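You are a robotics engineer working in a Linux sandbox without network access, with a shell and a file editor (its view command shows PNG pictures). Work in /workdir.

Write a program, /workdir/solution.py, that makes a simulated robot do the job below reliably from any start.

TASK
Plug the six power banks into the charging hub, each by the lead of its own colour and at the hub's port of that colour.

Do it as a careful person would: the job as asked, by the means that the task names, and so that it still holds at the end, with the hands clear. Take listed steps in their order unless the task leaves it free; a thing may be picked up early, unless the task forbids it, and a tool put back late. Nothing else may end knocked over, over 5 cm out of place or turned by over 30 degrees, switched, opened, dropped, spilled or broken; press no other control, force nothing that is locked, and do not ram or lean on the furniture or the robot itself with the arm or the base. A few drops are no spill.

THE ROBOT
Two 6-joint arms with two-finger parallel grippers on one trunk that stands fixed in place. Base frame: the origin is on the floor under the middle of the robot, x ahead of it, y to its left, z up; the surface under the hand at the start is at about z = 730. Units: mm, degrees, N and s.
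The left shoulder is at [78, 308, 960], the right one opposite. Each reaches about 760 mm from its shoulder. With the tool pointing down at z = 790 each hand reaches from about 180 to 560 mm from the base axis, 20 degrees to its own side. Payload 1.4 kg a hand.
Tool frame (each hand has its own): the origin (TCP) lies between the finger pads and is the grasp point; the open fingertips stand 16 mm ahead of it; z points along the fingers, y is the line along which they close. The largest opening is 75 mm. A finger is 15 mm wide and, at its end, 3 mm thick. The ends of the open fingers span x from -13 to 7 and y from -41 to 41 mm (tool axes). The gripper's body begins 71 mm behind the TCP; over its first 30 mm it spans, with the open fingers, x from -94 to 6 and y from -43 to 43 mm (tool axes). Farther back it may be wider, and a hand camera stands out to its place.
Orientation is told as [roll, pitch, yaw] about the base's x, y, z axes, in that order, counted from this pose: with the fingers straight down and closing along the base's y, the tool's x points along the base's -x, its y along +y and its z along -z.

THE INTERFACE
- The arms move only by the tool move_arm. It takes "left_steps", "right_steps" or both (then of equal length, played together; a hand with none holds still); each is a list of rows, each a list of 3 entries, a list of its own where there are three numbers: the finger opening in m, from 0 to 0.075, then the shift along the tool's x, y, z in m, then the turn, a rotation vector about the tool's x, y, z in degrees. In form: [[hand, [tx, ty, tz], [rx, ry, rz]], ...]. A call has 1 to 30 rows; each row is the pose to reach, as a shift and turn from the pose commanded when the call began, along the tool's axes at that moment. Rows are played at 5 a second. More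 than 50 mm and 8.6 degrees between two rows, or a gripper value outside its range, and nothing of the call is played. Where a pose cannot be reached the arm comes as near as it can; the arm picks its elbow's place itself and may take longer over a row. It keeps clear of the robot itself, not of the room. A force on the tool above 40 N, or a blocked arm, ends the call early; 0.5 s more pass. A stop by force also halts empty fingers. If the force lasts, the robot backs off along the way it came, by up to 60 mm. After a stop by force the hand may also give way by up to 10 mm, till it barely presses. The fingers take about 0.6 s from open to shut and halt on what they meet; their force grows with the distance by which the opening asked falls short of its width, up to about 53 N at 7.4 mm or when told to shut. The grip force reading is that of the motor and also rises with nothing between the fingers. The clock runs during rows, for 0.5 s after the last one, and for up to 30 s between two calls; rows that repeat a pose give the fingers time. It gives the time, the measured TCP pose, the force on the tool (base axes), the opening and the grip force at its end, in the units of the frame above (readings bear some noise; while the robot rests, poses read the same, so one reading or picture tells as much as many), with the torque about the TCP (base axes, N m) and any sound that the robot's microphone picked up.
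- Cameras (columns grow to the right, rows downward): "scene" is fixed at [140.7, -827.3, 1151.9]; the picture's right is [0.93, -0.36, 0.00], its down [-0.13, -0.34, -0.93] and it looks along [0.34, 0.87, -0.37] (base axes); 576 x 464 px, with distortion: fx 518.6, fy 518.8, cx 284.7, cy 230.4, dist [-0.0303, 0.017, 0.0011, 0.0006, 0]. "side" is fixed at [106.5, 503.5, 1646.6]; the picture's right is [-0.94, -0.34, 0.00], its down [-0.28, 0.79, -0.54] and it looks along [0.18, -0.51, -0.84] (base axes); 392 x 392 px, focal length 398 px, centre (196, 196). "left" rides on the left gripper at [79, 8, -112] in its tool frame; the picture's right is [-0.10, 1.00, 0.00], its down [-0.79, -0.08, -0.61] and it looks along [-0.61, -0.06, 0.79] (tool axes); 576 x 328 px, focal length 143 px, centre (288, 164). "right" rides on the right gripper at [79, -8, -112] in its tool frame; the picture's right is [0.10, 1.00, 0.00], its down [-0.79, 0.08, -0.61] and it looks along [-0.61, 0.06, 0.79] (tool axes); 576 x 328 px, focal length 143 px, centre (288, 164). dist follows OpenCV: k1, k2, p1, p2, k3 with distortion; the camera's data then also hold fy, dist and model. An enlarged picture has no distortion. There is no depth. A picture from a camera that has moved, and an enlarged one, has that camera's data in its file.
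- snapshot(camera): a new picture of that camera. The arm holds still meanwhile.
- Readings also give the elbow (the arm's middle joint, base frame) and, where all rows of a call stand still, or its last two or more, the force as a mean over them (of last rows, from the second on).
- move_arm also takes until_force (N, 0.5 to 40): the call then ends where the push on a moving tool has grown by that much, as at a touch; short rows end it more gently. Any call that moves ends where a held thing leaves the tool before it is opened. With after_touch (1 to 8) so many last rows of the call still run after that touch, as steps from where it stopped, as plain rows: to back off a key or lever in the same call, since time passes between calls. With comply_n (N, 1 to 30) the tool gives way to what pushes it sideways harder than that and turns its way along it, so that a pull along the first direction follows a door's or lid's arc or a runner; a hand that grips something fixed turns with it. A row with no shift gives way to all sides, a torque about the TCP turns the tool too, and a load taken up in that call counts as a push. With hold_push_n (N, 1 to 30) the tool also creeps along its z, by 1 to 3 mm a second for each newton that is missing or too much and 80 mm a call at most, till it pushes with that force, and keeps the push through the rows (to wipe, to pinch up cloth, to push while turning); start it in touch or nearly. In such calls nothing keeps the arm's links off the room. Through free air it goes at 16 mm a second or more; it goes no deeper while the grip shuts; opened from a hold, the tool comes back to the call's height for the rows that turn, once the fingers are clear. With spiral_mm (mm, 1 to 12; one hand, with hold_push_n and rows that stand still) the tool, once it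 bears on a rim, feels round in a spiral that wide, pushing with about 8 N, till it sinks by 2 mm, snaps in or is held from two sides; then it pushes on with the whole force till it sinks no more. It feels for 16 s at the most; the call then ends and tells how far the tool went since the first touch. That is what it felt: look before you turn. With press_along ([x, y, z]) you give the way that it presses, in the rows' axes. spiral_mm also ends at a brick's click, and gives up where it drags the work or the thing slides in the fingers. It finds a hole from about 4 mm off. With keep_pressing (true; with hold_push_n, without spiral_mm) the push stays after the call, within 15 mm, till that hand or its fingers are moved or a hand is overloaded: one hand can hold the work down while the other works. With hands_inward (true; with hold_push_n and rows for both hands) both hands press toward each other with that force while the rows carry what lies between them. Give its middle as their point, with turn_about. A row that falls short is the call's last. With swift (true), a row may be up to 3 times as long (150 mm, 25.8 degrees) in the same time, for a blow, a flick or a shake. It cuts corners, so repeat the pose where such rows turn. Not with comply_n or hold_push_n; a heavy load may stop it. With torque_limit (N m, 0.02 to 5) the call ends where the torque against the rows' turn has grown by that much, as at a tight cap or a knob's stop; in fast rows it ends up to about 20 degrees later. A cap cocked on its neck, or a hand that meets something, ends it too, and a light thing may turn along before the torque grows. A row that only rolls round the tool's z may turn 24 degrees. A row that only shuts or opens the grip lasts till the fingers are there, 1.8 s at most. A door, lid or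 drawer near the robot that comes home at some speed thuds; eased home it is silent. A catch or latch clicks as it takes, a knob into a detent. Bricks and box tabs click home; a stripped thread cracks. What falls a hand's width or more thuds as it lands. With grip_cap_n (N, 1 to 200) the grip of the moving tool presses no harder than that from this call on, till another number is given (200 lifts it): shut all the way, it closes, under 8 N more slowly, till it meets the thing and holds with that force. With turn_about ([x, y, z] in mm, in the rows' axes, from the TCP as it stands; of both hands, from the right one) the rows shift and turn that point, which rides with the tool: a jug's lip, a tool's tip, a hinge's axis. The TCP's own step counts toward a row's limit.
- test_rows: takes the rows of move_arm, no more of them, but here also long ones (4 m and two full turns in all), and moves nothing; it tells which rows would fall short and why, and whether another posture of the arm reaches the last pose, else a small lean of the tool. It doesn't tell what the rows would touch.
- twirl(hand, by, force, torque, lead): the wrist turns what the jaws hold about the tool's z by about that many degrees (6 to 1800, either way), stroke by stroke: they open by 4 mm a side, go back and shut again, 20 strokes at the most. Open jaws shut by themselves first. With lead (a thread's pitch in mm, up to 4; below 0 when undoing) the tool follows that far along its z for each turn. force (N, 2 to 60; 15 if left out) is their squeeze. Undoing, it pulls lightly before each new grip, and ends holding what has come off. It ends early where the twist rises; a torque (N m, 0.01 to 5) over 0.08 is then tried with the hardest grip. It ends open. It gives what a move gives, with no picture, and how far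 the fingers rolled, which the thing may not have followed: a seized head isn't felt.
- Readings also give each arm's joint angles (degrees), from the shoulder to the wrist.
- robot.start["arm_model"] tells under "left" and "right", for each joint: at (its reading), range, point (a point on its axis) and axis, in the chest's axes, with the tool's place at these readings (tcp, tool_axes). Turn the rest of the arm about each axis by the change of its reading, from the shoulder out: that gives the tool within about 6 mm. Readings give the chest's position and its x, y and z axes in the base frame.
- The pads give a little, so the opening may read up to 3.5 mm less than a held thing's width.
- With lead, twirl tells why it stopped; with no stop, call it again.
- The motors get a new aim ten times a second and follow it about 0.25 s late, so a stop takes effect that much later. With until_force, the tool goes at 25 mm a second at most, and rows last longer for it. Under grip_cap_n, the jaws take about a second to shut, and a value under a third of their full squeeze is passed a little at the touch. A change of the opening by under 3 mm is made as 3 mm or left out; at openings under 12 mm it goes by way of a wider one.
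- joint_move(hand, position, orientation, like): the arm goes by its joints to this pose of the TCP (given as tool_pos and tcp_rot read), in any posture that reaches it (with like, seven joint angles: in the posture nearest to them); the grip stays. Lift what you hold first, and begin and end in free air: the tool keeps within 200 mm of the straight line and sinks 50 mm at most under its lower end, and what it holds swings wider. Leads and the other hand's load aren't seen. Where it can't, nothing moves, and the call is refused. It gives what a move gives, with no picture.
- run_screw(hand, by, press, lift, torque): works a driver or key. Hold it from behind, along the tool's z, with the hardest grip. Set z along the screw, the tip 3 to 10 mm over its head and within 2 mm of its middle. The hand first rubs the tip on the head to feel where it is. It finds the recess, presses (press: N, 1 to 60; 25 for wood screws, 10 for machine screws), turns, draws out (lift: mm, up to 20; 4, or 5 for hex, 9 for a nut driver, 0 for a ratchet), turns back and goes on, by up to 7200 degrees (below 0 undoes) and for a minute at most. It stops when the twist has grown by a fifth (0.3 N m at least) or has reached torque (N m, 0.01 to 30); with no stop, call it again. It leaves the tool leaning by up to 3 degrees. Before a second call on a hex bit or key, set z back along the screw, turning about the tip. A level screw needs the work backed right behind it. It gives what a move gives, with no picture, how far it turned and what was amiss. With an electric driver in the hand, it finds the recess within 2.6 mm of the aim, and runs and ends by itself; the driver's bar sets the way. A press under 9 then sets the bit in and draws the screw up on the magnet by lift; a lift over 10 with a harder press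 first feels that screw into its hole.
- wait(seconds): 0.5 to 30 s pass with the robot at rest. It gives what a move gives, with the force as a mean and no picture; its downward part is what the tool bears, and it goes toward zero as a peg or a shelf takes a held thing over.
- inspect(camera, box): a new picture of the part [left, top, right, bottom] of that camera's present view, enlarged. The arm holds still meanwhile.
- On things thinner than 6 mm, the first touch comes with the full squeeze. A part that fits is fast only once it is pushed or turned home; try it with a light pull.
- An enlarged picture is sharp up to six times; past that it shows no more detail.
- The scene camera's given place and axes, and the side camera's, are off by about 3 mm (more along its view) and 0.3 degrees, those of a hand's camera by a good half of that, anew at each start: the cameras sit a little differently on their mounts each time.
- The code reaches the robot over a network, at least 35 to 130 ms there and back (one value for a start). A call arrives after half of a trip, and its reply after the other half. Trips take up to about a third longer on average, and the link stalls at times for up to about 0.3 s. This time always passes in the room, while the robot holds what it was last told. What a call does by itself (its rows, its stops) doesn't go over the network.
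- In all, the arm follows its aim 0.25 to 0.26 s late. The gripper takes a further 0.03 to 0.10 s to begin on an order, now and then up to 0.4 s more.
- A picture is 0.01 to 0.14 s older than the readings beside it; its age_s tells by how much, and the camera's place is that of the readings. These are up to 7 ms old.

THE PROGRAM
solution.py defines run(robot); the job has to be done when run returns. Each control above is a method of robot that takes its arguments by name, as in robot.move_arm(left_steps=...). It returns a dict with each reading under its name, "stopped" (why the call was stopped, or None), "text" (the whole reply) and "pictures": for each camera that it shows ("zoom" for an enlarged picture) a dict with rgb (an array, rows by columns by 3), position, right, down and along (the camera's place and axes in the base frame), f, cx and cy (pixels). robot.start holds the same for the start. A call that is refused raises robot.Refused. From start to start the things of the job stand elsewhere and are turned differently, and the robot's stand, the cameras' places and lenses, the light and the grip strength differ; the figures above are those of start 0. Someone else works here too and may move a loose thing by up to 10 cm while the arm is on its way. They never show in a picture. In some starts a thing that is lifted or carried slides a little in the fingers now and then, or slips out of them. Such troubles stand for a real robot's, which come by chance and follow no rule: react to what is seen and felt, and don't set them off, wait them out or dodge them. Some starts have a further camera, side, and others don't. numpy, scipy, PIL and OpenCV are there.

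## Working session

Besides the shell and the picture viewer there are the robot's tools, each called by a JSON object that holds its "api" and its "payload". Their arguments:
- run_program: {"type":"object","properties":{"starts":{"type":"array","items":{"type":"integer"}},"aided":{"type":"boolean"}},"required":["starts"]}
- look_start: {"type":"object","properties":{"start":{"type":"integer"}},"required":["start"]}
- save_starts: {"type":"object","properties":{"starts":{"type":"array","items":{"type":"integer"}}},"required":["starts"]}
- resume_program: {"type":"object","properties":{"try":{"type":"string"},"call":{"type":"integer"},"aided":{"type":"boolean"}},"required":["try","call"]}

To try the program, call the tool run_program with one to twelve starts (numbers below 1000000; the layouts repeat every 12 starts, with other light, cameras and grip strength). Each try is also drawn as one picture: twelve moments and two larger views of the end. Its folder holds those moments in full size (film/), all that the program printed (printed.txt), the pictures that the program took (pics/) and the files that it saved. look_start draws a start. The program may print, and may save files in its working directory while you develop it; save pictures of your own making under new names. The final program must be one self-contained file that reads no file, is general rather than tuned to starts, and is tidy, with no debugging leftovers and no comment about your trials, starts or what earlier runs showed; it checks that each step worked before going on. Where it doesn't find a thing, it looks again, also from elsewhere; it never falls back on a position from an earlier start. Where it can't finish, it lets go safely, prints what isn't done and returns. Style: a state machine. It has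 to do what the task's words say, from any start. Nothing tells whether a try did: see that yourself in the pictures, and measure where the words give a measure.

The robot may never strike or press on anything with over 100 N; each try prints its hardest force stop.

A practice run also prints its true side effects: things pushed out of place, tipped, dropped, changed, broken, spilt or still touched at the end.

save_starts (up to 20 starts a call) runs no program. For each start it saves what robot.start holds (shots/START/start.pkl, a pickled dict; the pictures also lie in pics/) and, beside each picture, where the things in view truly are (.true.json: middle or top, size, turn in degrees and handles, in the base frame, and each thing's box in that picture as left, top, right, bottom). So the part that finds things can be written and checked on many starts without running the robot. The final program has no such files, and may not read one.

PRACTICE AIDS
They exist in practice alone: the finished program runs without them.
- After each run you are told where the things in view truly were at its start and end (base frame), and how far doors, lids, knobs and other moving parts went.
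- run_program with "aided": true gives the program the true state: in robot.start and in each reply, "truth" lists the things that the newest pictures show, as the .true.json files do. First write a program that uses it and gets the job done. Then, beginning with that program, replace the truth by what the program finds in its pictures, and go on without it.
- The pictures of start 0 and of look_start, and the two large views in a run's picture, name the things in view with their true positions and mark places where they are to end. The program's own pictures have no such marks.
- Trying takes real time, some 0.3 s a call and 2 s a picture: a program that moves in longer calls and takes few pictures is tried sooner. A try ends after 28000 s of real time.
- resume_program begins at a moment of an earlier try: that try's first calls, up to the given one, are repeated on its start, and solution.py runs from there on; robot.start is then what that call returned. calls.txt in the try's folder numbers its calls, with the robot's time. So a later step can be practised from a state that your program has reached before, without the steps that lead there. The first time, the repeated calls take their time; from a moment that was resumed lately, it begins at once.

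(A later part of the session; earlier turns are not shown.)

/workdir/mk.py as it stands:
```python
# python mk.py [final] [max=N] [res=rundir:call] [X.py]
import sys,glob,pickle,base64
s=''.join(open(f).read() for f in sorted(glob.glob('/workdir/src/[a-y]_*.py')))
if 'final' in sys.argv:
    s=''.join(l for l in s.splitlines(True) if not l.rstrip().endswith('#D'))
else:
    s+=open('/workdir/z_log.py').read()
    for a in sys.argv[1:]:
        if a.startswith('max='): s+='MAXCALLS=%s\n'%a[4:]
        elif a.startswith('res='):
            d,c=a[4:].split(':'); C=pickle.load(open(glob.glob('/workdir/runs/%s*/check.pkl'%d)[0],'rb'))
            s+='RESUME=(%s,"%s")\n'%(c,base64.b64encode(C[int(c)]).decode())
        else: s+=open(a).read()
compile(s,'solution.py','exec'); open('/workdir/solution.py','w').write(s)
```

```bash
cd /workdir && cat src/f_plugs.py src/g_grasp.py
```

```text
# ---------------------------------------------------------------- plugs on the table

UP = np.array([0, 0, 1.0])
ABOUT = pose(axes=euler(yaw=180))
STEP = 4.0
SHOWN = 0.45  # the share of its outline by which a plug counts as seen


def turning(line):
    """By how many degrees a course turns to the left in all."""
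    x, y = np.diff(line[:, :2], axis=0).T
    return wrap(np.diff(np.degrees(np.arctan2(y, x)))).sum()


class Plan:
    """The table as seen from straight above, one mm to a cell: the colour of what lies on it.

    What the view hides is filled in from an earlier plan. plugged are the colours of leads with an end in a port.
    """
    LOW, HIGH = np.array([-400, -420]), np.array([0, 400])

    def __init__(self, view, solids, plugged=(), earlier=None):
        x, y = np.mgrid[self.LOW[0]:self.HIGH[0], self.LOW[1]:self.HIGH[1]]
        pixels = view.project(np.stack([x, y, np.full_like(x, 4)], -1)).astype(np.float32)
        self.view = view
        self.kind = self.seen = cv2.remap(view.masked(solids), pixels, None, cv2.INTER_NEAREST, borderValue=UNSEEN)
        if earlier:
            self.kind = np.where(self.seen == UNSEEN, earlier.kind, self.seen)
        self.plugged = np.isin(self.kind, plugged)
        self.raised = self.plugged * np.interp(x, [-110, -60], [0, 1]).astype(np.float32)

    def at(self, points, layer=None):
        cells = np.clip(np.round(points[..., :2] - self.LOW).astype(int), 0, self.HIGH - self.LOW - 1)
        return (self.kind if layer is None else layer)[cells[..., 0], cells[..., 1]]

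    def crowding(self, colour):
        """For each cell, how much the other leads would be in the way of taking a plug of that colour there."""
        others = (self.kind != colour) * (0.5 * (self.kind >= 0) + 0.5 * self.plugged + self.raised)
        others = np.where(self.kind == UNSEEN, 0.08, others)
        return 20 * (cv2.blur(others, (45, 49)) + cv2.blur(others, (21, 35)))

    def lumps(self, colour):
        """Places where that colour is wider than a cable, but narrower than a cloth."""
        mask = (self.seen == colour).astype(np.float32)
        seen = cv2.blur((self.seen != UNSEEN).astype(np.float32), (61, 61))
        density = cv2.GaussianBlur(mask, (0, 0), 3.5) * (cv2.blur(mask, (61, 61)) < 0.42 * seen)
        for _ in range(12):
            cell = np.unravel_index(density.argmax(), density.shape)
            if density[cell] < 0.68:
                return
            cv2.circle(density, (int(cell[1]), int(cell[0])), 15, 0, -1)
            yield self.LOW + cell

    def strands(self, colour):
        """Level poses along the cable of that colour, where it runs singly and straight."""
        own = np.argwhere(self.kind == colour) + self.LOW
        found = []
        for near in KDTree(own).query_ball_point(own[np.unique(own // 7, axis=0, return_index=True)[1]], 11):
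            if 45 < len(near) < 135:
                (thin, long), axes = np.linalg.eigh(np.cov(own[near].T))
                if thin < 3.4 and long > 26:
                    yaw = wrap(np.degrees(np.arctan2(axes[1, 1], axes[0, 1])), 180)
                    found.append(pose([*own[near].mean(0), 0], euler(yaw=yaw)))
        return found

    def follow(self, colour, start):
        """Follows the cable of that colour from a level pose backward, also under other cables.

        Gives a place for every step of its course, as far as it shows.
        """
        worth = cv2.GaussianBlur((self.kind == colour) - 1.0 * (self.kind == BARE), (0, 0), 1) - 0.1
        bends = np.arange(-24, 25, 6)
        paths, headings, scores, peaks = start[None, None, :3, 3], angles(start)[2:] + 180, np.zeros(1), np.zeros(1)
        best = 0, paths[0]
        while len(paths) and paths.shape[1] < LEAD_LENGTH / STEP:
            parents, bend = np.repeat(np.arange(len(paths)), len(bends)), np.tile(bends, len(paths))
            headings = headings[parents] + bend
            places = paths[parents, -1] + STEP * np.stack([np.cos(np.radians(headings)), np.sin(np.radians(headings)), 0 * bend], 1)
            scores = scores[parents] + self.at(places, worth) - (bend / 26) ** 2
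            peaks = np.maximum(peaks[parents], scores)
            order = np.flatnonzero(scores > peaks - 4)
            order = order[np.argsort(-scores[order])]
            cell = (places[order, 0] // 2 * 1000 + places[order, 1] // 2) * 100 + headings[order] % 360 // 12
            keep = order[np.sort(np.unique(cell, return_index=True)[1])[:800]]
            paths = np.concatenate([paths[parents[keep]], places[keep, None]], 1)
            headings, scores, peaks = headings[keep], scores[keep], peaks[keep]
            if len(keep) and scores[0] > best[0]:
                best = scores[0], paths[0]
        return best[1]

    def covers(self, colour, line):
        """The steps of a cable's course at which another cable lies on it, each with that cable's colour."""
        found = {}
        for i, (a, b) in enumerate(zip(line, line[1:])):
            frame = pose(a, euler(yaw=np.degrees(np.arctan2(*(b - a)[1::-1]))))
            around = self.at(cells(frame, (-12, 12), (-12, 12))[2])
            for kinds in self.at(cells(frame, (0, STEP - 1), (-3, 3))[2]):
                others = kinds[(kinds >= 0) & (kinds != colour)]
                if len(others) >= 3 and (kinds == colour).sum() <= 1 and (around == (other := np.bincount(others).argmax())).sum() > 45:
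                    found[i] = other
        return found

    def course(self, colour):
        """The longest stretch of the cable of that colour that can be followed."""
        strands = self.strands(colour)
        return max((np.r_[self.follow(colour, spot @ ABOUT)[:0:-1], self.follow(colour, spot)]
                    for spot in strands[::len(strands) // 8 + 1]),
                   key=lambda line: (self.at(line) == colour).sum(), default=np.zeros((0, 3)))

    def best_lay(self, colour, shape, middle):
        """The pose near middle at which a plug of that shape explains the colours best, and its score."""
        length, width = shape.half[:2]
        along = np.linspace(-length + 2, length - 2, 7)
        body = [(u, v) for u in along for v in np.linspace(-width + 1.2, width - 1.2, 4)]
        beside = [(u, v) for u in along for v in (-width - 3.5, width + 3.5)]
        beside += [(-length - u, v) for u in (5, 8) for v in (-6, 6)]
        ahead = [(length + u, v) for u in (5, 7, 9) for v in (-3, 0, 3)]
        cable = [(-length - u, 0) for u in (3, 5, 7, 9, 11, 13)]
        groups = ((body, 1.0), (beside, -0.7), (ahead, -0.4), (cable, 0.4))
        points = np.concatenate([group for group, _ in groups])
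        weights = np.concatenate([np.full(len(group), weight / len(group)) for group, weight in groups])
        yaws = np.arange(-180, 180, 7.5)
        turned = points @ turn(np.outer(yaws, [0, 0, 1]))[:, :2, :2].transpose(0, 2, 1)
        places = middle + np.mgrid[-9:10:1.5, -9:10:1.5].reshape(2, -1).T
        kinds = self.at(places[:, None, None] + turned, self.seen)
        scores = np.where(kinds == colour, 1.0, np.where(kinds == BARE, 0.0, 0.4)) @ weights
        place, yaw = np.unravel_index(scores.argmax(), scores.shape)
        return pose([*places[place], shape.half[2]], euler(yaw=yaws[yaw])), scores.max()

    def plugs(self, colour):
        """The plugs of that colour, surest first."""
        found = []
        for middle in self.lumps(colour):
            for shape in (LARGE, SMALL):
                T, score = self.best_lay(colour, shape, middle)
                if score > 0.8:
                    plug = Plug(colour, shape, T)
                    plug.T, share = plug.fit(self.view, T, UP, [3, 3, 6, 4, 3, 8], (3, 2, 1.2, 0.8), faint=0.25)
                    plug.trust, plug.plan = share + score / 2, self
                    found.append(plug)
        kept = []
        for plug in sorted(found, key=lambda plug: -plug.trust):
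            if plug.trust > 0.9 and all(norm(plug.T[:3, 3] - other.T[:3, 3]) > 14 for other in kept):
                kept.append(plug)
        return kept


class Plug:
    def __init__(self, colour, shape, T, lying=True):
        self.colour, self.shape, self.T, self.lying, self.trust, self.plan = colour, shape, T, lying, 0.0, None

    def fit(self, view, start, known, spread, reaches, faint):
        """Fits a pose to the plug's outline, hardly moving it along the unit vector known.

        Gives the pose, and the share of the outline that was found.
        """
        def place(x, _=None):
            return pose(x[:3] - 0.9 * known * (known @ x[:3])) @ start @ pose(axes=turn(x[3:]))

        fit = Fit([view], [Part(self.shape.body, self.colour, faint=faint, buried=self.lying)], place, spread, reaches)
        return place(fit.x), fit.share

    def contrast(self, view, T):
        """How much more of the plug's colour lies inside its outline than just outside."""
        tint = np.clip((view.layers(self.colour)[..., 3] - 0.04) / 0.08, 0, 1)
        corners = np.clip(view.project(carry(T, self.shape.body)), -2e3, 2e3).astype(np.int32)
        inside = cv2.fillConvexPoly(np.zeros(tint.shape, np.uint8), cv2.convexHull(corners), 1)
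        size = 2 * round(2 * view.f / norm(T[:3, 3] - view.T[:3, 3])) + 1
        ring = cv2.dilate(inside, np.ones((size, size))) - inside
        shown = 1 - self.lying * view.foreign(self.colour)
        return cv2.mean(tint, inside * shown)[0] - cv2.mean(tint, ring * shown)[0]

    def search(self, view, shifts, pitches=(0,), rolls=(0,), freedom=1.0):
        """Measures the pose in a near view, trying it shifted and turned. Gives the share of the outline found.

        A lying plug's height, roll and pitch are as free as freedom says. A held plug keeps its distance.
        """
        ray = self.T[:3, 3] - view.T[:3, 3]
        known = (1 - freedom) * UP if self.lying else ray / norm(ray)
        found = []
        for shift, pitch, roll in product(shifts, pitches, rolls):
            T, share = self.fit(view, self.T @ pose(shift, euler(roll, pitch)), known, [4, 4, 4, 2 * freedom, 5 * freedom, 3],
                                (4, 2.5, 1.5, 0.8, 0.5), faint=0.09)
            change = norm(T[:3, 3] - self.T[:3, 3]) + norm(turn_of(inv(self.T) @ T) * [0.2, 1, 1]) / 2
            found.append((share + self.contrast(view, T) - change / 80, share, T))
        _, share, T = max(found, key=lambda each: each[0])
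        if share >= SHOWN:
            self.T = T
        return share


# ---------------------------------------------------------------- ways to take hold

TILTS = (30.0, 41.0)  # of the fingers on a plug; the second one is for a port at the limit of the arm's reach


def flat(T):
    """That pose, laid level on the table."""
    return pose([*T[:2, 3], 0], euler(yaw=angles(T)[2]))


def cells(T, along, across, step=1.0):
    """The cells of a rectangle in a level frame: their own two coordinates, and their places."""
    u, v = np.mgrid[along[0]:along[1] + step / 2:step, across[0]:across[1] + step / 2:step]
    return u, v, carry(T, np.stack([u, v, 0 * u], -1))


def clutter(plan, frame, opening, own):
    """How much fingers that come down at this frame would meet cables. own tells the places that are to be gripped."""
    half = opening / 2
    u, v, places = cells(frame, (-14, 30), (-half - 10, half + 10))
    under = np.interp(abs(v), [half, half + 4.5, half + 5], [1, 0.1, 0]) * np.interp(u, [-4, -3, 8, 16, 17], [0, 1, 1, 0.3, 0])
    return (~own(places) * ((plan.at(places) >= 0) * under / 10 + plan.at(places, plan.raised) / 16)).sum()


def astray(places):
    """How far these places lie outside the part of the table where a plug is easy to take."""
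    return norm(places[..., :2] - np.clip(places[..., :2], [-215, -275], [-75, 275]), axis=-1)


class Grasp:
    """A way to take a plug. Its spot is where the fingertips shut, in the level frame of the plug.

    They come down sweep mm ahead of it and go back from there, which shoves other cables off the plug.
    Only a firm grasp, on the back of the body, is good for plugging in. The others serve to shift the plug.
    """

    def __init__(self, plug, spot=None, play=14.0, sweep=0.0, tilt=TILTS[0]):
        self.plug, self.sweep, self.tilt = plug, sweep, tilt
        self.firm = spot is None
        self.spot = pose([tilt / 4 - 2.5 - plug.shape.half[0], 0, 0]) if self.firm else spot
        self.width = 2 * plug.shape.half[1]
        self.opening = self.width + play

    def frame(self, T=None):
        """The spot, at the level of the plug's underside, for the plug as it lies or at the pose T."""
        T = self.plug.T if T is None else T
        level = carry(T, self.spot[:3, 3])[2] - abs(T[2, 1:3]) @ self.plug.shape.half[1:]
        return pose(level * UP) @ flat(T) @ self.spot

    def tool_pose(self, height, ahead=0.0, T=None):
        pitch = np.clip(angles(self.plug.T if T is None else T)[1], -4, 16)
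        return self.frame(T) @ tool([ahead, 0, height], self.tilt - self.firm * pitch) @ pose(-CORNER)

    def own(self, places):
        """Which of these places show the plug, or its cable right behind it."""
        plug, (u, v, _) = self.plug, np.moveaxis(carry(inv(flat(self.plug.T)), places), -1, 0)
        return (plug.plan.at(places) == plug.colour) & (u < plug.shape.half[0] + 4) & (abs(v) < plug.shape.half[1] + 3)

    def snag(self):
        """How far the plug must be drawn back to come out from under other cables."""
        tip, half = self.plug.shape.tip[0], self.plug.shape.half[1]
        u, _, places = cells(flat(self.plug.T), (min(self.spot[0, 3] + self.sweep + 4, tip + 12), tip + 12), (-half - 2, half + 2))
        crossing = u[(self.plug.plan.at(places) >= 0) & ~self.own(places)]
        return tip + 15 - crossing.min() if len(crossing) > 8 else 0.0

    def shove(self):
        """How far the fingers would shove a lead that is plugged in."""
        plan, back = self.plug.plan, self.snag() + 5
        u, _, places = cells(self.frame(), (-back, self.sweep), (-self.opening / 2, self.opening / 2))
        met = u[plan.at(places, plan.plugged) & ~self.own(places)]
        return np.median(met) + back if len(met) > 20 else 0.0

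    def clutter(self):
        return clutter(self.plug.plan, self.frame() @ pose([self.sweep, 0, 0]), self.opening, self.own)

    def cost(self):
        return (self.clutter() + 3 * (not self.firm) + 2 * (self.sweep > 0) + self.sweep / 25 + self.shove() / 6
                + (14 - self.opening + self.width) / 12 + (self.tilt > TILTS[0]))


def grasps(plug, tilt=TILTS[0]):
    """The ways to take a plug that lies on the table."""
    length = plug.shape.half[0]
    return ([Grasp(plug, play=play, sweep=sweep, tilt=tilt) for play in (14, 9) for sweep in range(0, 41, 5)]
            + [Grasp(plug, turned @ pose([-6, 0, 0]), play, tilt=0) for play in (14, 9) for turned in (pose(), ABOUT)]
            + [Grasp(plug, pose([along, 0, 0]) @ ABOUT, play) for play in (14, 9) for along in (length - 6, 9 - length)])


class Tug:
    """A way to draw a plug into the open by its cable: the level pose where that is pinched, and the way it is pulled."""
    OPENING, SQUEEZE = 18.0, 4

    def __init__(self, spot, way, landing, cost):
        self.spot, self.way, self.landing, self.cost = spot, way, landing, cost

    def tool_pose(self, height, frame=None):
        """Near the robot the fingers point a little back, which keeps the hand off the trunk."""
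        frame = self.spot if frame is None else frame
        lean = np.interp(frame[0, 3], [-285, -215], [15, 0])
        tilt, roll = 8 - (lean + 8 * lean / 15) * frame[0, 0], np.clip(lean * frame[1, 0], -10, 10)
        return frame @ tool([0, 0, height + max(-tilt / 4, 0)], tilt, roll=roll) @ pose(-CORNER)

    def path(self, arm):
        """The tool poses from the pinch to the place where the cable is let go of, and the one above that."""
        steps = (12, 0.1), (12, 0.6), (12, 1), (3, 1), (80, 1)
        return [self.tool_pose(height, pose(share * self.way) @ self.spot) for height, share in steps]


class Hoist(Tug):
    """A way to lift a loose lead near its bend till it hangs free of the others, and to lay it on top of them.

    bend is the level pose at the fingers with x into the bend, and berth is where that is laid.
    plugs are the places of its two plugs in that frame, once it is.
    """

    def __init__(self, spot, bend, plugs, covered, cost, berth=None):
        super().__init__(spot, None, None if berth is None else carry(berth, plugs[0]), cost)
        self.bend, self.plugs, self.covered, self.berth = bend, plugs, covered, berth

    def path(self, arm):
        """A lead that lay on it may ride up on a plug. To shed that, the plugs are set down and tipped over it."""
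        short, long = np.sort(self.plugs[:, 0]) + 25
        goal, ahead = self.berth @ inv(self.bend) @ self.spot, self.berth[:3, 0]
        run = min(long + 15, (-45 - goal[0, 3]) / ahead[0])
        steps = [(height, self.spot) for height in (12, 90, 180, long + 25)]
        if self.covered and self.spot[0, 3] < -150:
            past = pose([80, 0, 0]) @ self.spot
            steps += [(short - 10, self.spot), (short - 70, past), (long + 45, past)]
        steps += [(long + 45, pose(run * ahead) @ goal)]
        steps += [(3 + (long + 15) * share ** 0.85, pose(run * share ** 1.2 * ahead) @ goal) for share in (1, 0.7, 0.35, 0.1, 0)]
        return [arm.leaning(self.tool_pose(height, frame)) for height, frame in steps + [(80, goal)]]


def pinches(plan, colour, line, steps):
    """For these steps along a cable: the level pose for the fingers, and how hard the cable is to pinch there."""
    for i in steps:
        along = line[i - 2] - line[i + 2]
        spot = pose(line[i], euler(yaw=wrap(np.degrees(np.arctan2(along[1], along[0])), 180)))
        met = clutter(plan, spot, Tug.OPENING, lambda at: (plan.at(at) == colour) & (abs(carry(inv(spot), at)[..., 1]) < 5))
        yield i, spot, met + 5 * (plan.at(line[i]) != colour)


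def hoists(plan, colour, line):
    """The ways to lift the lead that has this course, best first. It is still open where they lay it.

    It hangs straight from its bend, but a cable that lies on it close to the fingers would be carried along.
    """
    if len(line) < 45:
        return []
    apex = 10 + (norm(line[20:] - line[:-20], axis=1) + abs(np.arange(10, len(line) - 10) - 59) / 4).argmin()
    side = 1 if turning(line[max(apex - 30, 0):apex + 30]) > 0 else -1
    covers, found = np.array(list(plan.covers(colour, line))), []
    for i, spot, met in pinches(plan, colour, line, range(max(apex - 26, 2), min(apex + 27, len(line) - 2), 2)):
        along, more = line[i + 2] - line[i - 2], STEP * (i - apex)
        bend = pose(line[i], euler(yaw=np.degrees(np.arctan2(along[1], along[0])) + 90 * side))
        plugs = np.array([[LEG + more, 22 * side, 0], [LEG - more, -22 * side, 0]])
        cost = met + abs(more) / 20 + (14 - abs(covers - i).min(initial=14)) / 2.5
        found.append(Hoist(spot, bend, plugs, len(covers) > 0, cost))
    return sorted(found, key=lambda hoist: hoist.cost)


def tugs(plan, end):
    """The tugs that move the plug at the start of that end's line, best first. Each try asks for a longer one.

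    No tug takes the fingers across a lead that is plugged in, draws its own lead tight, or shoves a plug ahead.
    """
    colour, line, other = end.colour, end.line, end.partner
    needed = STEP * end.hook + 40 if end.hook else 30 * min(end.moves, 5)
    crowding = plan.crowding(colour)
    fence = cv2.dilate((plan.plugged & (plan.kind != colour)).astype(np.uint8), np.ones((9, 9)))
    crossings = np.flatnonzero(plan.at(line, fence))
    fence = cv2.dilate(fence, np.ones((11, 11)))
    ways = np.array([euler(yaw=heading) @ [length, 0, 0] for heading in range(0, 360, 15) for length in range(40, 201, 15)])
    found = []
    for i, spot, met in pinches(plan, colour, line, range(max(12, end.hook + 4), len(line) - 2, 2)):
        place = line[i]
        pivot = crossings[crossings < i].max(initial=0)
        goals = place + ways
        reach = norm(goals - line[pivot], axis=1)
        gain = reach - STEP * (i - pivot)
        landings = (line[np.clip(gain // STEP, 0, pivot).astype(int)]
                    + (goals - line[pivot]) * (np.maximum(gain - STEP * pivot, 0) / np.maximum(reach, 1))[:, None])
        good = (gain > 25) & (abs(goals[:, :2] + [175, 0]) < [115, 310]).all(1) & ~plan.at(np.linspace(place, goals, 30), fence).any(0)
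        for plug in [line[0]] + [other.place] * bool(other.plug and not other.seated):
            good &= norm(goals - plug, axis=1) > norm(place - plug) - 15
        if other.seated:
            good &= norm(goals - other.port, axis=1) < max(norm(place - other.port) + 12, LEAD_LENGTH - STEP * i - 50)
        buckling = 2 * ((crossings > i) & (crossings < i + 25)).any()
        costs = (plan.at(landings, crowding) + astray(landings) / 6 + norm(ways, axis=1) / 80 - 4 * gain / norm(ways, axis=1)
                 + np.maximum(needed - gain, 0) / 10 + met + buckling + i / 60)
        found += [Tug(spot, *each) for each in zip(ways[good], landings[good], costs[good])]
    return sorted(found, key=lambda tug: tug.cost)
```

```bash
cd /workdir && rm -rf src_035 && cp -r src src_035 && python mk.py max=1300 && wc solution.py
```

```text
  1879  12471 101067 solution.py
```

{"api": "run_program", "payload": {"starts": [15,23,12,14,18,16]}}

```text
start 15: the program ran to its end; ended at 1079 s after 884 calls; force stops 0; side effects: none; picture: runs/036_start15/film.png
truly, at the start (base frame, mm): orange lead middle [291.0, 216.0, 732.0]; orange large plug middle [412.0, 243.0, 734.0], turned -67.0 degrees; orange small plug middle [395.0, 283.0, 734.0], turned -67.0 degrees; red lead middle [358.0, 222.0, 734.0]; red large plug middle [483.0, 196.0, 734.0], turned -129.0 degrees; red small plug middle [455.0, 162.0, 734.0], turned -129.0 degrees; blue lead middle [380.0, 39.0, 732.0]; blue large plug middle [504.0, 32.0, 734.0], turned -83.0 degrees; blue small plug middle [498.0, 76.0, 734.0], turned -83.0 degrees; yellow lead middle [373.0, -65.0, 732.0]; yellow large plug middle [486.0, -12.0, 734.0], turned -75.0 degrees; yellow small plug middle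 [497.0, -55.0, 734.0], turned -75.0 degrees; purple lead middle [313.0, -164.0, 734.0]; purple large plug middle [440.0, -161.0, 735.0], turned -77.0 degrees; purple small plug middle [422.0, -108.0, 734.0], turned -81.0 degrees; green lead middle [353.0, -189.0, 733.0]
truly, at the end (base frame, mm): orange lead middle [410.0, -156.0, 746.0]; orange large plug middle [518.0, -90.0, 764.0], turned -90.0 degrees; orange small plug middle [518.0, -220.0, 764.0], turned -90.0 degrees; red lead middle [434.0, 143.0, 747.0]; red large plug middle [517.0, 19.0, 764.0], turned -91.0 degrees; red small plug middle [516.0, 265.0, 764.0], turned -89.0 degrees; blue lead middle [427.0, -60.0, 746.0]; blue large plug middle [517.0, 54.0, 764.0], turned -90.0 degrees; blue small plug middle [518.0, -175.0, 764.0], turned -90.0 degrees; yellow lead middle [427.0, 57.0, 750.0]; yellow large plug middle [517.0, -54.0, 764.0], turned -90.0 degrees; yellow small plug middle [517.0, 174.0, 764.0], turned -87.0 degrees; purple lead middle [434.0, -142.0, 746.0]; purple large plug middle [518.0, -18.0, 764.0], turned -90.0 degrees; purple small plug middle [518.0, -264.0, 764.0], turned -91.0 degrees; green lead middle [410.0, 150.0, 746.0]
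yellow small plug: it is not where it was seen
yellow small plug: its cable is not where it was seen
yellow small plug: its cable is not where it was seen
blue small plug: it is not where it was seen

start 23: the program ran to its end; ended at 1312 s after 975 calls; force stops 0; side effects: none; picture: runs/036_start23/film.png
truly, at the start (base frame, mm): orange lead middle [303.0, 241.0, 733.0]; orange large plug middle [430.0, 239.0, 735.0], turned -84.0 degrees; orange small plug middle [418.0, 274.0, 734.0], turned -88.0 degrees; red lead middle [346.0, 214.0, 733.0]; red large plug middle [464.0, 187.0, 734.0], turned -118.0 degrees; red small plug middle [450.0, 144.0, 734.0], turned -114.0 degrees; blue lead middle [335.0, 51.0, 733.0]; blue large plug middle [455.0, 54.0, 734.0], turned -73.0 degrees; blue small plug middle [452.0, 101.0, 734.0], turned -79.0 degrees; yellow lead middle [296.0, -5.0, 733.0]; yellow large plug middle [419.0, -32.0, 734.0], turned -108.0 degrees; yellow small plug middle [401.0, -63.0, 734.0], turned -105.0 degrees; purple lead middle [354.0, -189.0, 732.0]; purple large plug middle [473.0, -155.0, 734.0], turned -64.0 degrees; purple small plug middle [454.0, -116.0, 734.0], turned -64.0 degrees; green lead middle [349.0, -286.0, 732.0]
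truly, at the end (base frame, mm): orange lead middle [411.0, -154.0, 753.0]; orange large plug middle [517.0, -90.0, 764.0], turned -89.0 degrees; orange small plug middle [517.0, -219.0, 763.0], turned -92.0 degrees; red lead middle [433.0, 142.0, 747.0]; red large plug middle [517.0, 19.0, 764.0], turned -91.0 degrees; red small plug middle [517.0, 265.0, 764.0], turned -89.0 degrees; blue lead middle [429.0, -59.0, 746.0]; blue large plug middle [517.0, 54.0, 764.0], turned -90.0 degrees; blue small plug middle [517.0, -174.0, 764.0], turned -91.0 degrees; yellow lead middle [470.0, 24.0, 755.0]; yellow large plug middle [517.0, -54.0, 764.0], turned -91.0 degrees; yellow small plug middle [517.0, 174.0, 764.0], turned -89.0 degrees; purple lead middle [435.0, -142.0, 746.0]; purple large plug middle [517.0, -18.0, 764.0], turned -90.0 degrees; purple small plug middle [518.0, -264.0, 764.0], turned -91.0 degrees; green lead middle [409.0, 157.0, 747.0]
blue small plug: the fingers shut to 0 mm on its cable
orange small plug: the fingers shut to 0 mm on it
orange small plug: the fingers shut to 0 mm on it
orange small plug: the fingers shut to 0 mm on it

start 12: the program ran to its end; ended at 950 s after 706 calls; force stops 0; side effects: none; picture: runs/036_start12/film.png
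truly, at the start (base frame, mm): orange lead middle [355.0, 100.0, 732.0]; orange large plug middle [474.0, 134.0, 734.0], turned -64.0 degrees; orange small plug middle [455.0, 173.0, 734.0], turned -64.0 degrees; red lead middle [349.0, 65.0, 732.0]; red large plug middle [472.0, 85.0, 734.0], turned -91.0 degrees; red small plug middle [471.0, 41.0, 734.0], turned -91.0 degrees; blue lead middle [361.0, 6.0, 732.0]; blue large plug middle [473.0, -48.0, 734.0], turned -105.0 degrees; blue small plug middle [484.0, -5.0, 734.0], turned -105.0 degrees; yellow lead middle [329.0, -140.0, 732.0]; yellow large plug middle [453.0, -140.0, 734.0], turned -100.0 degrees; yellow small plug middle [445.0, -183.0, 734.0], turned -100.0 degrees; purple lead middle [292.0, -216.0, 732.0]; purple large plug middle [400.0, -277.0, 734.0], turned -109.0 degrees; purple small plug middle [414.0, -236.0, 734.0], turned -109.0 degrees; green lead middle [317.0, -361.0, 732.0]
truly, at the end (base frame, mm): orange lead middle [418.0, -268.0, 743.0]; orange large plug middle [517.0, -190.0, 764.0], turned -90.0 degrees; orange small plug middle [518.0, -320.0, 764.0], turned -91.0 degrees; red lead middle [431.0, 41.0, 746.0]; red large plug middle [517.0, -82.0, 764.0], turned -90.0 degrees; red small plug middle [518.0, 165.0, 764.0], turned -90.0 degrees; blue lead middle [436.0, -157.0, 745.0]; blue large plug middle [517.0, -46.0, 764.0], turned -90.0 degrees; blue small plug middle [517.0, -274.0, 764.0], turned -93.0 degrees; yellow lead middle [427.0, -41.0, 747.0]; yellow large plug middle [517.0, -154.0, 764.0], turned -90.0 degrees; yellow small plug middle [518.0, 74.0, 764.0], turned -90.0 degrees; purple lead middle [435.0, -239.0, 753.0]; purple large plug middle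 [518.0, -118.0, 764.0], turned -90.0 degrees; purple small plug middle [517.0, -364.0, 764.0], turned -92.0 degrees; green lead middle [409.0, 50.0, 747.0]

start 14: the program ran to its end; ended at 882 s after 681 calls; force stops 0; side effects: none; picture: runs/036_start14/film.png
truly, at the start (base frame, mm): orange lead middle [251.0, 190.0, 732.0]; orange large plug middle [371.0, 160.0, 734.0], turned -93.0 degrees; orange small plug middle [374.0, 204.0, 734.0], turned -93.0 degrees; red lead middle [350.0, 86.0, 732.0]; red large plug middle [458.0, 147.0, 734.0], turned -71.0 degrees; red small plug middle [473.0, 106.0, 734.0], turned -71.0 degrees; blue lead middle [317.0, -45.0, 733.0]; blue large plug middle [438.0, -20.0, 735.0], turned -63.0 degrees; blue small plug middle [422.0, 23.0, 735.0], turned -70.0 degrees; yellow lead middle [381.0, -15.0, 733.0]; yellow large plug middle [504.0, 2.0, 734.0], turned -91.0 degrees; yellow small plug middle [502.0, -42.0, 734.0], turned -91.0 degrees; purple lead middle [287.0, -131.0, 733.0]; purple large plug middle [387.0, -205.0, 734.0], turned -119.0 degrees; purple small plug middle [405.0, -165.0, 734.0], turned -116.0 degrees; green lead middle [309.0, -302.0, 732.0]
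truly, at the end (base frame, mm): orange lead middle [410.0, -202.0, 746.0]; orange large plug middle [517.0, -140.0, 764.0], turned -89.0 degrees; orange small plug middle [518.0, -269.0, 764.0], turned -91.0 degrees; red lead middle [431.0, 90.0, 745.0]; red large plug middle [517.0, -32.0, 764.0], turned -90.0 degrees; red small plug middle [518.0, 215.0, 764.0], turned -89.0 degrees; blue lead middle [435.0, -103.0, 747.0]; blue large plug middle [517.0, 4.0, 764.0], turned -90.0 degrees; blue small plug middle [518.0, -225.0, 764.0], turned -90.0 degrees; yellow lead middle [430.0, 15.0, 748.0]; yellow large plug middle [517.0, -104.0, 764.0], turned -91.0 degrees; yellow small plug middle [516.0, 125.0, 764.0], turned -89.0 degrees; purple lead middle [435.0, -191.0, 744.0]; purple large plug middle [518.0, -68.0, 764.0], turned -90.0 degrees; purple small plug middle [518.0, -314.0, 764.0], turned -90.0 degrees; green lead middle [408.0, 101.0, 746.0]

start 18: the program ran to its end; ended at 752 s after 613 calls; force stops 0; side effects: none; picture: runs/036_start18/film.png
truly, at the start (base frame, mm): orange lead middle [273.0, 305.0, 732.0]; orange large plug middle [394.0, 335.0, 734.0], turned -66.0 degrees; orange small plug middle [376.0, 375.0, 734.0], turned -66.0 degrees; red lead middle [256.0, 165.0, 732.0]; red large plug middle [378.0, 193.0, 734.0], turned -87.0 degrees; red small plug middle [378.0, 149.0, 734.0], turned -87.0 degrees; blue lead middle [373.0, 150.0, 732.0]; blue large plug middle [497.0, 137.0, 734.0], turned -86.0 degrees; blue small plug middle [493.0, 180.0, 734.0], turned -86.0 degrees; yellow lead middle [290.0, 56.0, 732.0]; yellow large plug middle [413.0, 75.0, 734.0], turned -91.0 degrees; yellow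 small plug middle [412.0, 31.0, 734.0], turned -91.0 degrees; purple lead middle [305.0, -83.0, 732.0]; purple large plug middle [424.0, -50.0, 734.0], turned -64.0 degrees; purple small plug middle [405.0, -11.0, 734.0], turned -64.0 degrees; green lead middle [329.0, -182.0, 732.0]
truly, at the end (base frame, mm): orange lead middle [410.0, -52.0, 747.0]; orange large plug middle [517.0, 10.0, 764.0], turned -90.0 degrees; orange small plug middle [517.0, -120.0, 764.0], turned -90.0 degrees; red lead middle [433.0, 242.0, 745.0]; red large plug middle [517.0, 118.0, 764.0], turned -90.0 degrees; red small plug middle [517.0, 365.0, 764.0], turned -89.0 degrees; blue lead middle [430.0, 41.0, 745.0]; blue large plug middle [517.0, 154.0, 764.0], turned -90.0 degrees; blue small plug middle [518.0, -75.0, 764.0], turned -90.0 degrees; yellow lead middle [427.0, 159.0, 746.0]; yellow large plug middle [517.0, 46.0, 764.0], turned -90.0 degrees; yellow small plug middle [517.0, 275.0, 764.0], turned -89.0 degrees; purple lead middle [434.0, -42.0, 748.0]; purple large plug middle [517.0, 82.0, 764.0], turned -90.0 degrees; purple small plug middle [517.0, -165.0, 764.0], turned -90.0 degrees; green lead middle [409.0, 250.0, 746.0]

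start 16: the program ran to its end; ended at 794 s after 651 calls; force stops 0; side effects: none; picture: runs/036_start16/film.png
truly, at the start (base frame, mm): orange lead middle [296.0, 288.0, 732.0]; orange large plug middle [400.0, 220.0, 734.0], turned -113.0 degrees; orange small plug middle [417.0, 261.0, 734.0], turned -113.0 degrees; red lead middle [271.0, 121.0, 732.0]; red large plug middle [393.0, 144.0, 734.0], turned -90.0 degrees; red small plug middle [393.0, 100.0, 734.0], turned -90.0 degrees; blue lead middle [382.0, 77.0, 734.0]; blue large plug middle [499.0, 113.0, 734.0], turned -62.0 degrees; blue small plug middle [479.0, 152.0, 734.0], turned -62.0 degrees; yellow lead middle [357.0, 10.0, 732.0]; yellow large plug middle [478.0, -15.0, 734.0], turned -112.0 degrees; yellow small plug middle [462.0, -56.0, 734.0], turned -112.0 degrees; purple lead middle [334.0, -215.0, 732.0]; purple large plug middle [449.0, -182.0, 734.0], turned -69.0 degrees; purple small plug middle [436.0, -139.0, 734.0], turned -59.0 degrees; green lead middle [286.0, -306.0, 732.0]
truly, at the end (base frame, mm): orange lead middle [410.0, -152.0, 746.0]; orange large plug middle [518.0, -90.0, 764.0], turned -90.0 degrees; orange small plug middle [518.0, -220.0, 764.0], turned -91.0 degrees; red lead middle [434.0, 142.0, 747.0]; red large plug middle [518.0, 18.0, 764.0], turned -90.0 degrees; red small plug middle [518.0, 265.0, 764.0], turned -90.0 degrees; blue lead middle [433.0, -59.0, 746.0]; blue large plug middle [517.0, 54.0, 764.0], turned -90.0 degrees; blue small plug middle [517.0, -175.0, 764.0], turned -90.0 degrees; yellow lead middle [429.0, 57.0, 746.0]; yellow large plug middle [517.0, -54.0, 764.0], turned -91.0 degrees; yellow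 small plug middle [518.0, 175.0, 764.0], turned -89.0 degrees; purple lead middle [434.0, -140.0, 747.0]; purple large plug middle [517.0, -18.0, 764.0], turned -89.0 degrees; purple small plug middle [518.0, -264.0, 764.0], turned -92.0 degrees; green lead middle [409.0, 152.0, 746.0]
```

```bash
cd /workdir && ls runs/036_start15 runs/036_start15/film && for s in 15 23 12 14 18 16; do echo == $s; grep -a "^review\|review " runs/036_start$s/out.txt | tail -1 | cut -c1-600; done; cat e26.py; cat e20.py
```

```text
runs/036_start15:
calls.txt
check.pkl
film
film.png
log.pkl
out.txt
pics
printed.txt
solution.py

runs/036_start15/film:
00_0s.png
01_35s.png
02_84s.png
03_125s.png
04_177s.png
05_249s.png
06_388s.png
07_540s.png
08_671s.png
09_785s.png
10_967s.png
11_1079s.png
== 15
review gL[0.3 0.8 0.3] gS[1.5 1.5 0.8] bL[-0.4 -0.7] bS[1.0 1.0 0.5] rL[0.1 -0.2] rS[0.0 0.0] pL[0.8 0.3] pS[2.1 1.3] yL[-0.4 -1.2 -0.2] yS[-0.2 -0.5] oL[-1.0 0.1 -0.2 -0.2] oS[1.5 1.3 0.8]
== 23
review gL[0.3 0.1 0.3 0.3 0.3] gS[0.5 0.3 0.8] bL[-0.4 -0.4] bS[0.5 0.8 0.0] rL[-0.2 -0.2 0.1 -0.2] rS[0.0 0.0] pL[0.3 0.1 0.3 0.3 0.6 0.3] pS[2.1 1.5] yL[-0.2 0.1 -0.2] yS[0.0 0.0] oL[-0.2 -0.2] oS[0.8 0.5]
== 12
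review gL[-0.2 0.8 0.3 0.3] gS[-0.7 -0.5 0.5 -0.5] bL[-0.7 -0.4] bS[0.5 0.3 -0.2] rL[-0.4 -0.4 0.1 -0.2 -0.4] rS[0.5 0.0] pL[-0.4 -0.2 0.1 0.6 0.1 0.1] pS[2.3 2.3 1.3] yL[-1.0 -0.7 -0.7 0.1] yS[-0.5 -0.5 1.0] oL[-1.0 -0.4 -0.4] oS[1.5 1.3 0.8]
== 14
review gL[0.3 0.3] gS[2.6 0.8 0.5] bL[-0.2 -0.2 -0.2 0.6 -0.2 -2.2 -0.4 -0.4] bS[1.3 1.3] rL[0.1 0.1 0.3 1.1 0.3 -2.0 -0.2 0.1 -0.2] rS[2.1 0.3] pL[0.3 -2.0 0.1 0.1 0.1] pS[1.8 2.3] yL[-2.7 -1.2 -1.0 -0.7] yS[0.5 -1.2 -1.0 -1.2 -0.2 -1.0] oL[-2.2 -0.4 -0.4 -0.4 -0.2] oS[1.3 1.0 1.3]
== 18
review gL[0.3 -0.2 -0.2] gS[1.5 1.8 1.3] bL[-0.2 0.1] bS[0.0 1.0 -2.5 0.0 0.5] rL[-0.2 -0.2 -0.2] rS[1.5 1.5] pL[0.3 0.6 0.6 0.6] pS[1.0 -2.2 0.8 0.8] yL[0.3 0.1] yS[-0.2 0.0] oL[-0.2 -0.2] oS[-0.2 -3.0 -0.5 0.0]
== 16
review gL[0.3 0.1 0.8] gS[1.0 1.0 0.8] bL[-0.2 -0.7] bS[-1.0 -0.2 -0.2] rL[-0.2 -0.2 -0.2] rS[1.0 0.8] pL[0.1 0.1] pS[1.5 1.0 1.3] yL[-0.7 -1.0 -0.7 -1.2] yS[1.0 1.0 0.5] oL[-0.7 -0.4 -0.7] oS[0.8 0.0 0.8]
# e26.py RUN colour shape port : review views of one port
from dev import *
r=sys.argv[1]; L=logof(r); ims=[]
for a in sys.argv[2:]:
  c,s,p=a.split(','); e=End(int(c),LARGE if s=='L' else SMALL,float(p)); n=0
  for i,l in enumerate(L):
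    if l['tag']=='review' and abs(l['f']-429)<10 and abs(l['T'][1,3]-e.port[1])<100 and n<6:
        v=view_of(l); n+=1
        x,y=np.mgrid[25:-65:-.4,45:-45:-.4]; P=np.stack([x,y+e.port[1],0*x+33],-1)
        im=cv2.remap((255*(v.rgb/255.)**.75).astype(np.uint8),v.project(P).astype(np.float32),None,cv2.INTER_LINEAR)
        d=e.depth_in(v); cv2.putText(im,'%d %s reg%s'%(i,None if d is None else round(d-e.shape.seated,1),L[i-1].get('reg')),(2,14),0,.5,(255,255,255)); ims.append(im)
sheet(ims,6)
# compact story of a run: one line for each study
import sys,glob,re
for d in sorted(glob.glob('/workdir/runs/%s*'%sys.argv[1])):
    print('==',d[-10:]); line=''; n=0
    for l in open(d+'/out.txt').read().split('\n'):
        w=l.split()
        if not w: continue
        pic=(re.findall(r'#\d+',l) or [''])[-1]
        if l.startswith('> study'): line+='\n%s %s%s'%(w[-2],w[2][0],w[3][0].upper()); n=0
        elif l.startswith('  study'): m=re.findall(r'-?[\d.]+',l); line+=' (%.0f,%.0f,%.0f) t%s%s'%(float(m[0]),float(m[1]),float(m[5]),m[6],pic)
        elif l.startswith('> trace'): line+='\n%s %s%s trace'%(w[-2],w[2][0],w[3][0].upper())
        elif l.startswith('  hooked'): line+=' hook'+w[1]
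        elif l.startswith('   SHORT'): line+=' SHORT'
        elif l.startswith('  awk'): line+=' awk'+w[1]
        elif l.startswith('  tug'): m=re.findall(r'-?[\d.]+',l); line+=' %s src(%.0f,%.0f) at(%.0f,%.0f) by(%.0f,%.0f) c%.1f'%(w[1][0].upper(),*map(float,m[:7]))+pic
        elif l.startswith('  hoist'): m=re.findall(r'-?[\d.]+',l); line+=' HOIST %s src(%.0f,%.0f) at(%.0f,%.0f) to(%.0f,%.0f) c%.1f h%s y%s>%s'%(w[1][0].upper(),*map(float,m[:7]),m[10],m[11],m[12])+pic
        elif l.startswith('  pinch'): line+=' p'+w[1]
        elif l.startswith('choose') and len(w[1])>1: line+='\n'+w[1]
        elif l.startswith('  lost'): line+=' lost'+pic
        elif l.startswith('  grasp'):
            m=re.search(r'array\(\[(-?[\d.]+).*float64\((-?[\d.]+)',l)
            line+=' '+w[1][0].upper()+(' firm' if not m else ' at%.0f/%.0f'%(float(m[1]),float(m[2])))+''.join(' %s%s'%(k[:2],w[w.index(k)+1]) for k in('sweep','cost','snag','shove') if float(w[w.index(k)+1])>.9)+(' drop' if 'drop' in l else '')
        elif l.startswith('  lying'): n+=1; last='ly%dx%s%s'%(n,w[1],pic)
        elif l.startswith('  gap'): line+=' '+last+' g'+w[1]; n=0
        elif l.startswith('  tip'): n+=1; tip=l[l.index('[')+1:].split()[0]
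        elif l.startswith('> offer'): n=0
        elif l.startswith('  go'): line+=' go%d%s'%(n,'s' if 'stuck' in l else ''); n=0
        elif l.startswith('  F '): line+=' F%s>%s'%(w[1],tip); n=0
        elif l.startswith('  BAD'): line+=' BAD'
        elif l.startswith('   !'): line+=' !'+('blk' if 'blocked' in l else 'force' if 'force' in l else 'left' if 'left the' in l else '')+(w[-1] if w[-1]!='None' else '')
        elif l.startswith('TROUBLE'): line+=(' '+last if 'where it' in l and n else '')+' T:'+l[8:40]; n=0
        elif l.startswith('review'): line+='\nreview '+' '.join(k+('%.1f'%sorted(map(float,v.split()))[len(v.split())//2] if v.split() else '-') for k,v in re.findall(r'(\w\w)\[(.*?)\]',l))
        elif l.startswith(('real','MAX','Trace','> finish')): line+='\n'+l
    print(line)
```

View /workdir/runs/036_start23/film.png

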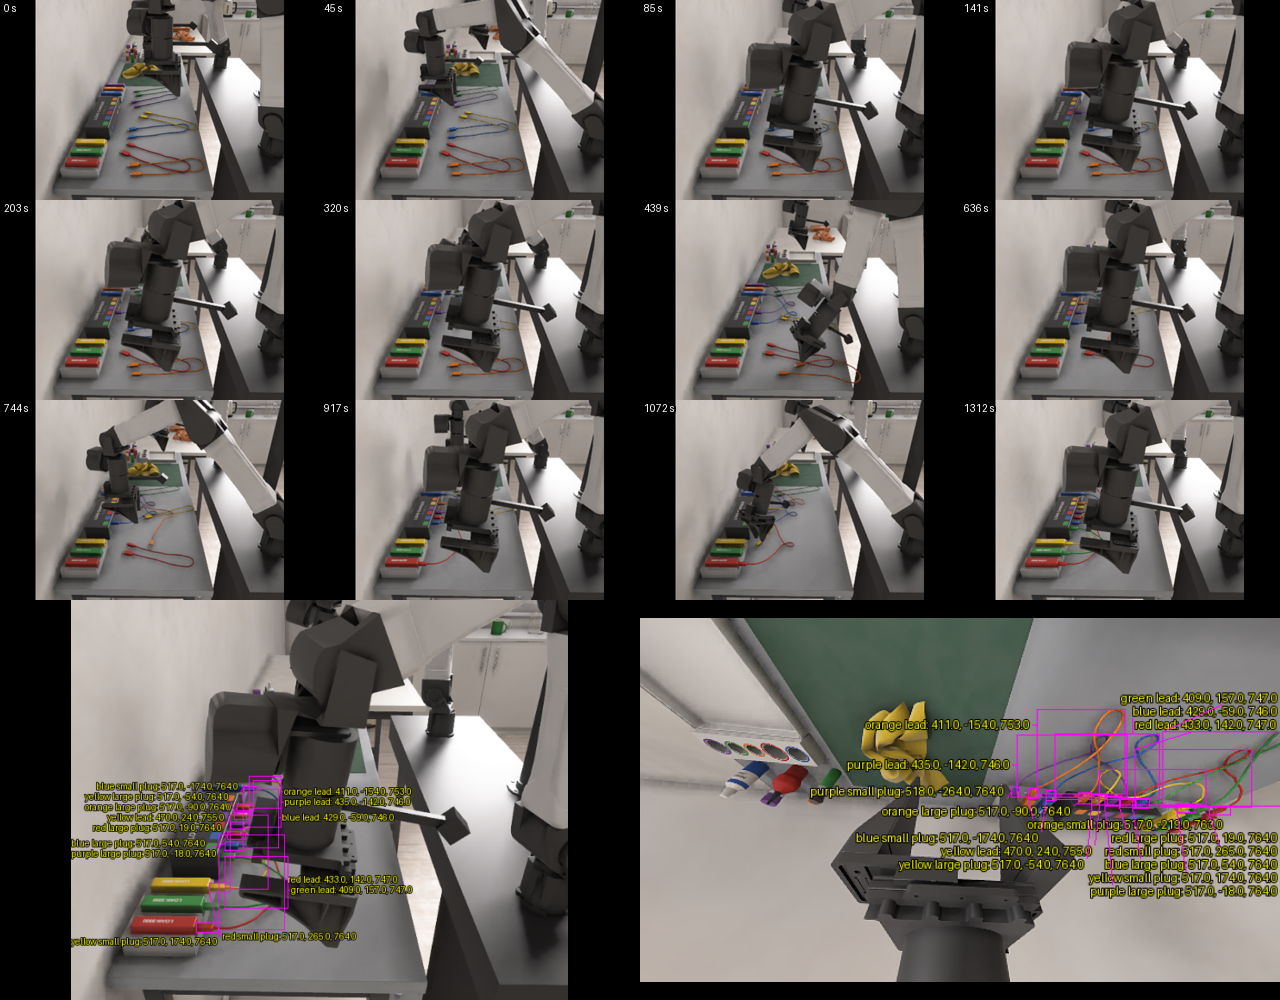

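```bash
cd /workdir && cp -r src src_036 && python e20.py 036_start15 | cut -c1-230; python e20.py 036_start23 | cut -c1-230
```

```text
== 36_start15

ypbrgo
@36 yS (-33,-54,14) t1.35#17 R firm sn17 drop ly2x0.91#22 g11.2
@62 yS lost#25 T:it is not where it was seen
ypbrgo
@83 yS lost#34
@86 yS trace HOIST R src(-211,-77) at(-87,-24) to(-290,-180) c5.9 h174 y111>45#40 T:its cable is not where it was se
ypbrgo
@125 yS lost#52
@128 yS trace HOIST R src(-101,-32) at(-86,-26) to(-330,40) c7.0 h162 y-63>-29#58 T:its cable is not where it was se
pybrgo
@163 pL trace HOIST R src(-89,-162) at(-313,-187) to(-310,-180) c0.7 h222 y14>14#68 p2.2
@188 pL (-92,-170,16) t1.18#74 R firm ly2x0.88#77 g14.6 go2 !snap F22>8.5
@221 pS (-66,-100,-50) t1.26#87 R firm ly2x0.86#90 g11.2 go2 !snap F21>7.5
brygo
@267 bL (-27,32,7) t1.18#106 R firm sn19 ly3x0.83#110 g14.6 go2 !snap F22>8.6
@302 bS lost#120 T:it is not where it was seen
@309 bS lost#123
@312 bS trace L src(-223,73) at(-169,85) by(40,0) c-3.1#129 p3.1
@337 bS (-19,82,-26) t1.11#133 awk-0.0
@340 bS trace L src(-19,82) at(-111,103) by(-70,0) c-2.6#135 p3.4
@356 bS (-76,117,-3) t1.26#139 L firm drop ly2x0.81#144 g11.2
@380 bS (-114,139,59) t1.25#147 R firm ly2x0.81#150 g11.2 go3 !snap F21>7.4
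rygo
@429 rL trace HOIST L src(-47,197) at(-263,254) to(-310,240) c1.1 h222 y-29>-14#167 p2.5
@448 rL (-90,263,-21) t1.48#171 L firm ly2x0.91#174 g14.8 go2 !snap F22>9.4
@480 rS (-112,136,47) t1.36#184 L firm ly2x0.83#187 g11.2 go1 !snap F21>7.8
gyo
@525 gS trace HOIST R src(-74,-246) at(-295,-191) to(-310,-120) c2.2 h222 y8>45#202 p2.8
@546 gL (-158,52,44) t1.37#206 L firm ly2x0.86#209 g14.8 go1 F22>0.9 go1 !snap F22>7.7
@600 gS (-93,-12,-4) t1.22#228 awk11.0
@603 gS trace R src(-93,-12) at(-140,-9) by(-70,0) c-2.9#230 p3.1
@619 gS (-152,-24,-28) t1.14#234 L firm co1.3 sn22 ly2x0.79#237 g11.2 go2 !snap F21>8.0
oy
@667 oL (-125,245,20) t1.36#253 L firm co1.0 ly2x0.87#256 g14.6 go2 !snap F22>8.2
@699 oS (-133,251,75) t1.43#266 L firm drop ly2x0.89#271 g11.2
@723 oS (-176,195,74) t1.51#274 R firm ly2x0.81#277 g11.2 go2 !snap F21>7.0
@756 yL trace HOIST R src(-58,-10) at(-260,-94) to(-310,-100) c2.5 h222 y23>45#287 p2.8
@778 yL (-150,69,44) t1.58#291 R firm ly2x0.84#294 g14.6 go1 !snap F22>9.0
@809 yS (-124,12,54) t1.55#303 L firm ly2x0.89#306 g11.2 go4 !snap F21>7.3
review gL0.3 gS1.5 bL-0.4 bS1.0 rL0.1 rS0.0 pL0.8 pS2.1 yL-0.4 yS-0.2 oL-0.2 oS1.3
> finish  @882 1076s
real 1549s cpu 69s calls 884 sim 1079
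== 36_start23

byporg
@36 bS trace HOIST R src(-77,102) at(-294,23) to(-310,20) c0.9 h222 y22>0#17 p0.3 T:the fingers shut to 0 mm on its 
pboryg
@66 pL (-57,-155,25) t1.30#27 R firm ly2x0.84#30 g14.8 go2s !snap F22>8.7
@98 pS (-60,-114,-40) t1.44#40 hook28
@101 pS trace R src(-60,-114) at(-97,-84) by(-28,28) c-3.3#42 p3.2
@117 pS (-82,-91,-69) t1.33#46 R firm ly2x0.86#49 g11.3 go2 F21>0.8 go1 F21>0.7 go2 !snap F21>6.4
boryg
@193 bS trace HOIST L src(-85,99) at(-287,22) to(-290,-20) c2.2 h222 y25>29#78 p3.2
@213 bS (-97,78,20) t1.21#82 R firm ly2x0.89#85 g11.3 go2 !snap F21>7.3
@246 bL (-103,36,53) t1.49#95 R firm ly2x0.81#98 g14.8 go3 !snap F22>8.6
oryg
@295 oL trace L src(-100,239) at(-195,226) by(-82,-22) c-2.0#115 p2.3
@312 oL (-181,235,21) t1.36#119 L firm co2.1 ly2x0.83#122 g14.8 go4 !snap F22>8.8
@349 oS (-133,246,78) t1.48#134 L firm drop ly2x0.84#139 g11.3
@373 oS (-171,127,74) t1.30#142 R firm ly2x0.89#145 g11.3 go1 F21>2.9 !blk F25>-6.5 go8 F21>0.6 BAD
@443 oS (-136,138,88) t1.33#170 R firm sn9 ly4x0.61#175 g0.0 T:the fingers shut to 0 mm on it
@466 oS (-138,138,99) t1.16#179 R firm sn8 ly4x0.64#184 g0.0 T:the fingers shut to 0 mm on it
@489 oS (-138,138,99) t1.20#188 R firm sn8 ly4x0.68#193 g0.0 T:the fingers shut to 0 mm on it
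@512 oS (-151,146,98) t1.23#197 R firm sn12 ly5x0.67#203 g11.3 BAD
@544 oS (-148,136,84) t1.37#208 R firm ly2x0.85#211 g11.3 go4 !snap F21>6.9
ryg
@597 rL (-76,187,-13) t1.57#229 L firm ly2x0.93#232 g14.8 go3 !snap F22>8.8
@632 rS (-66,137,50) t1.50#243 L firm ly2x0.84#246 g11.3 go1 !snap F21>6.9
yg
@707 yS trace HOIST L src(-294,-128) at(-212,-58) to(-290,-80) c8.2 h118 y-73>45#279 p3.2
@741 yL (-278,-11,90) t1.47#285 R firm ly2x0.91#288 g14.8 go3 !snap F22>9.2
@779 yS (-37,138,56) t1.45#299 L firm ly2x0.83#302 g11.3 go1 !snap F21>6.6
@810 gL (-80,-226,15) t1.26#311 awk14.8
@813 gL trace HOIST R src(-80,-226) at(-274,-326) to(-290,-100) c3.7 h222 y31>45#313 p3.2
@832 gS (-100,22,43) t1.46#317 awk6.2
@835 gS trace HOIST R src(-100,22) at(-277,-96) to(-290,-100) c1.7 h222 y27>45#319 p2.6
@854 gL (-128,74,41) t1.48#323 L firm ly2x0.86#326 g14.8 go1 !snap F22>8.9
@889 gS (-59,25,-2) t1.09#337 awk28.3
@892 gS trace L src(-59,25) at(-122,31) by(-70,0) c-2.8#339 p2.6
@908 gS (-116,7,-38) t1.50#343 L firm sn10 ly2x0.86#346 g11.3 go2 !snap F21>7.2
review gL0.3 gS0.5 bL-0.4 bS0.5 rL-0.2 rS0.0 pL0.3 pS2.1 yL-0.2 yS0.0 oL-0.2 oS0.8
> finish  @973 1309s
real 1804s cpu 85s calls 975 sim 1312
```

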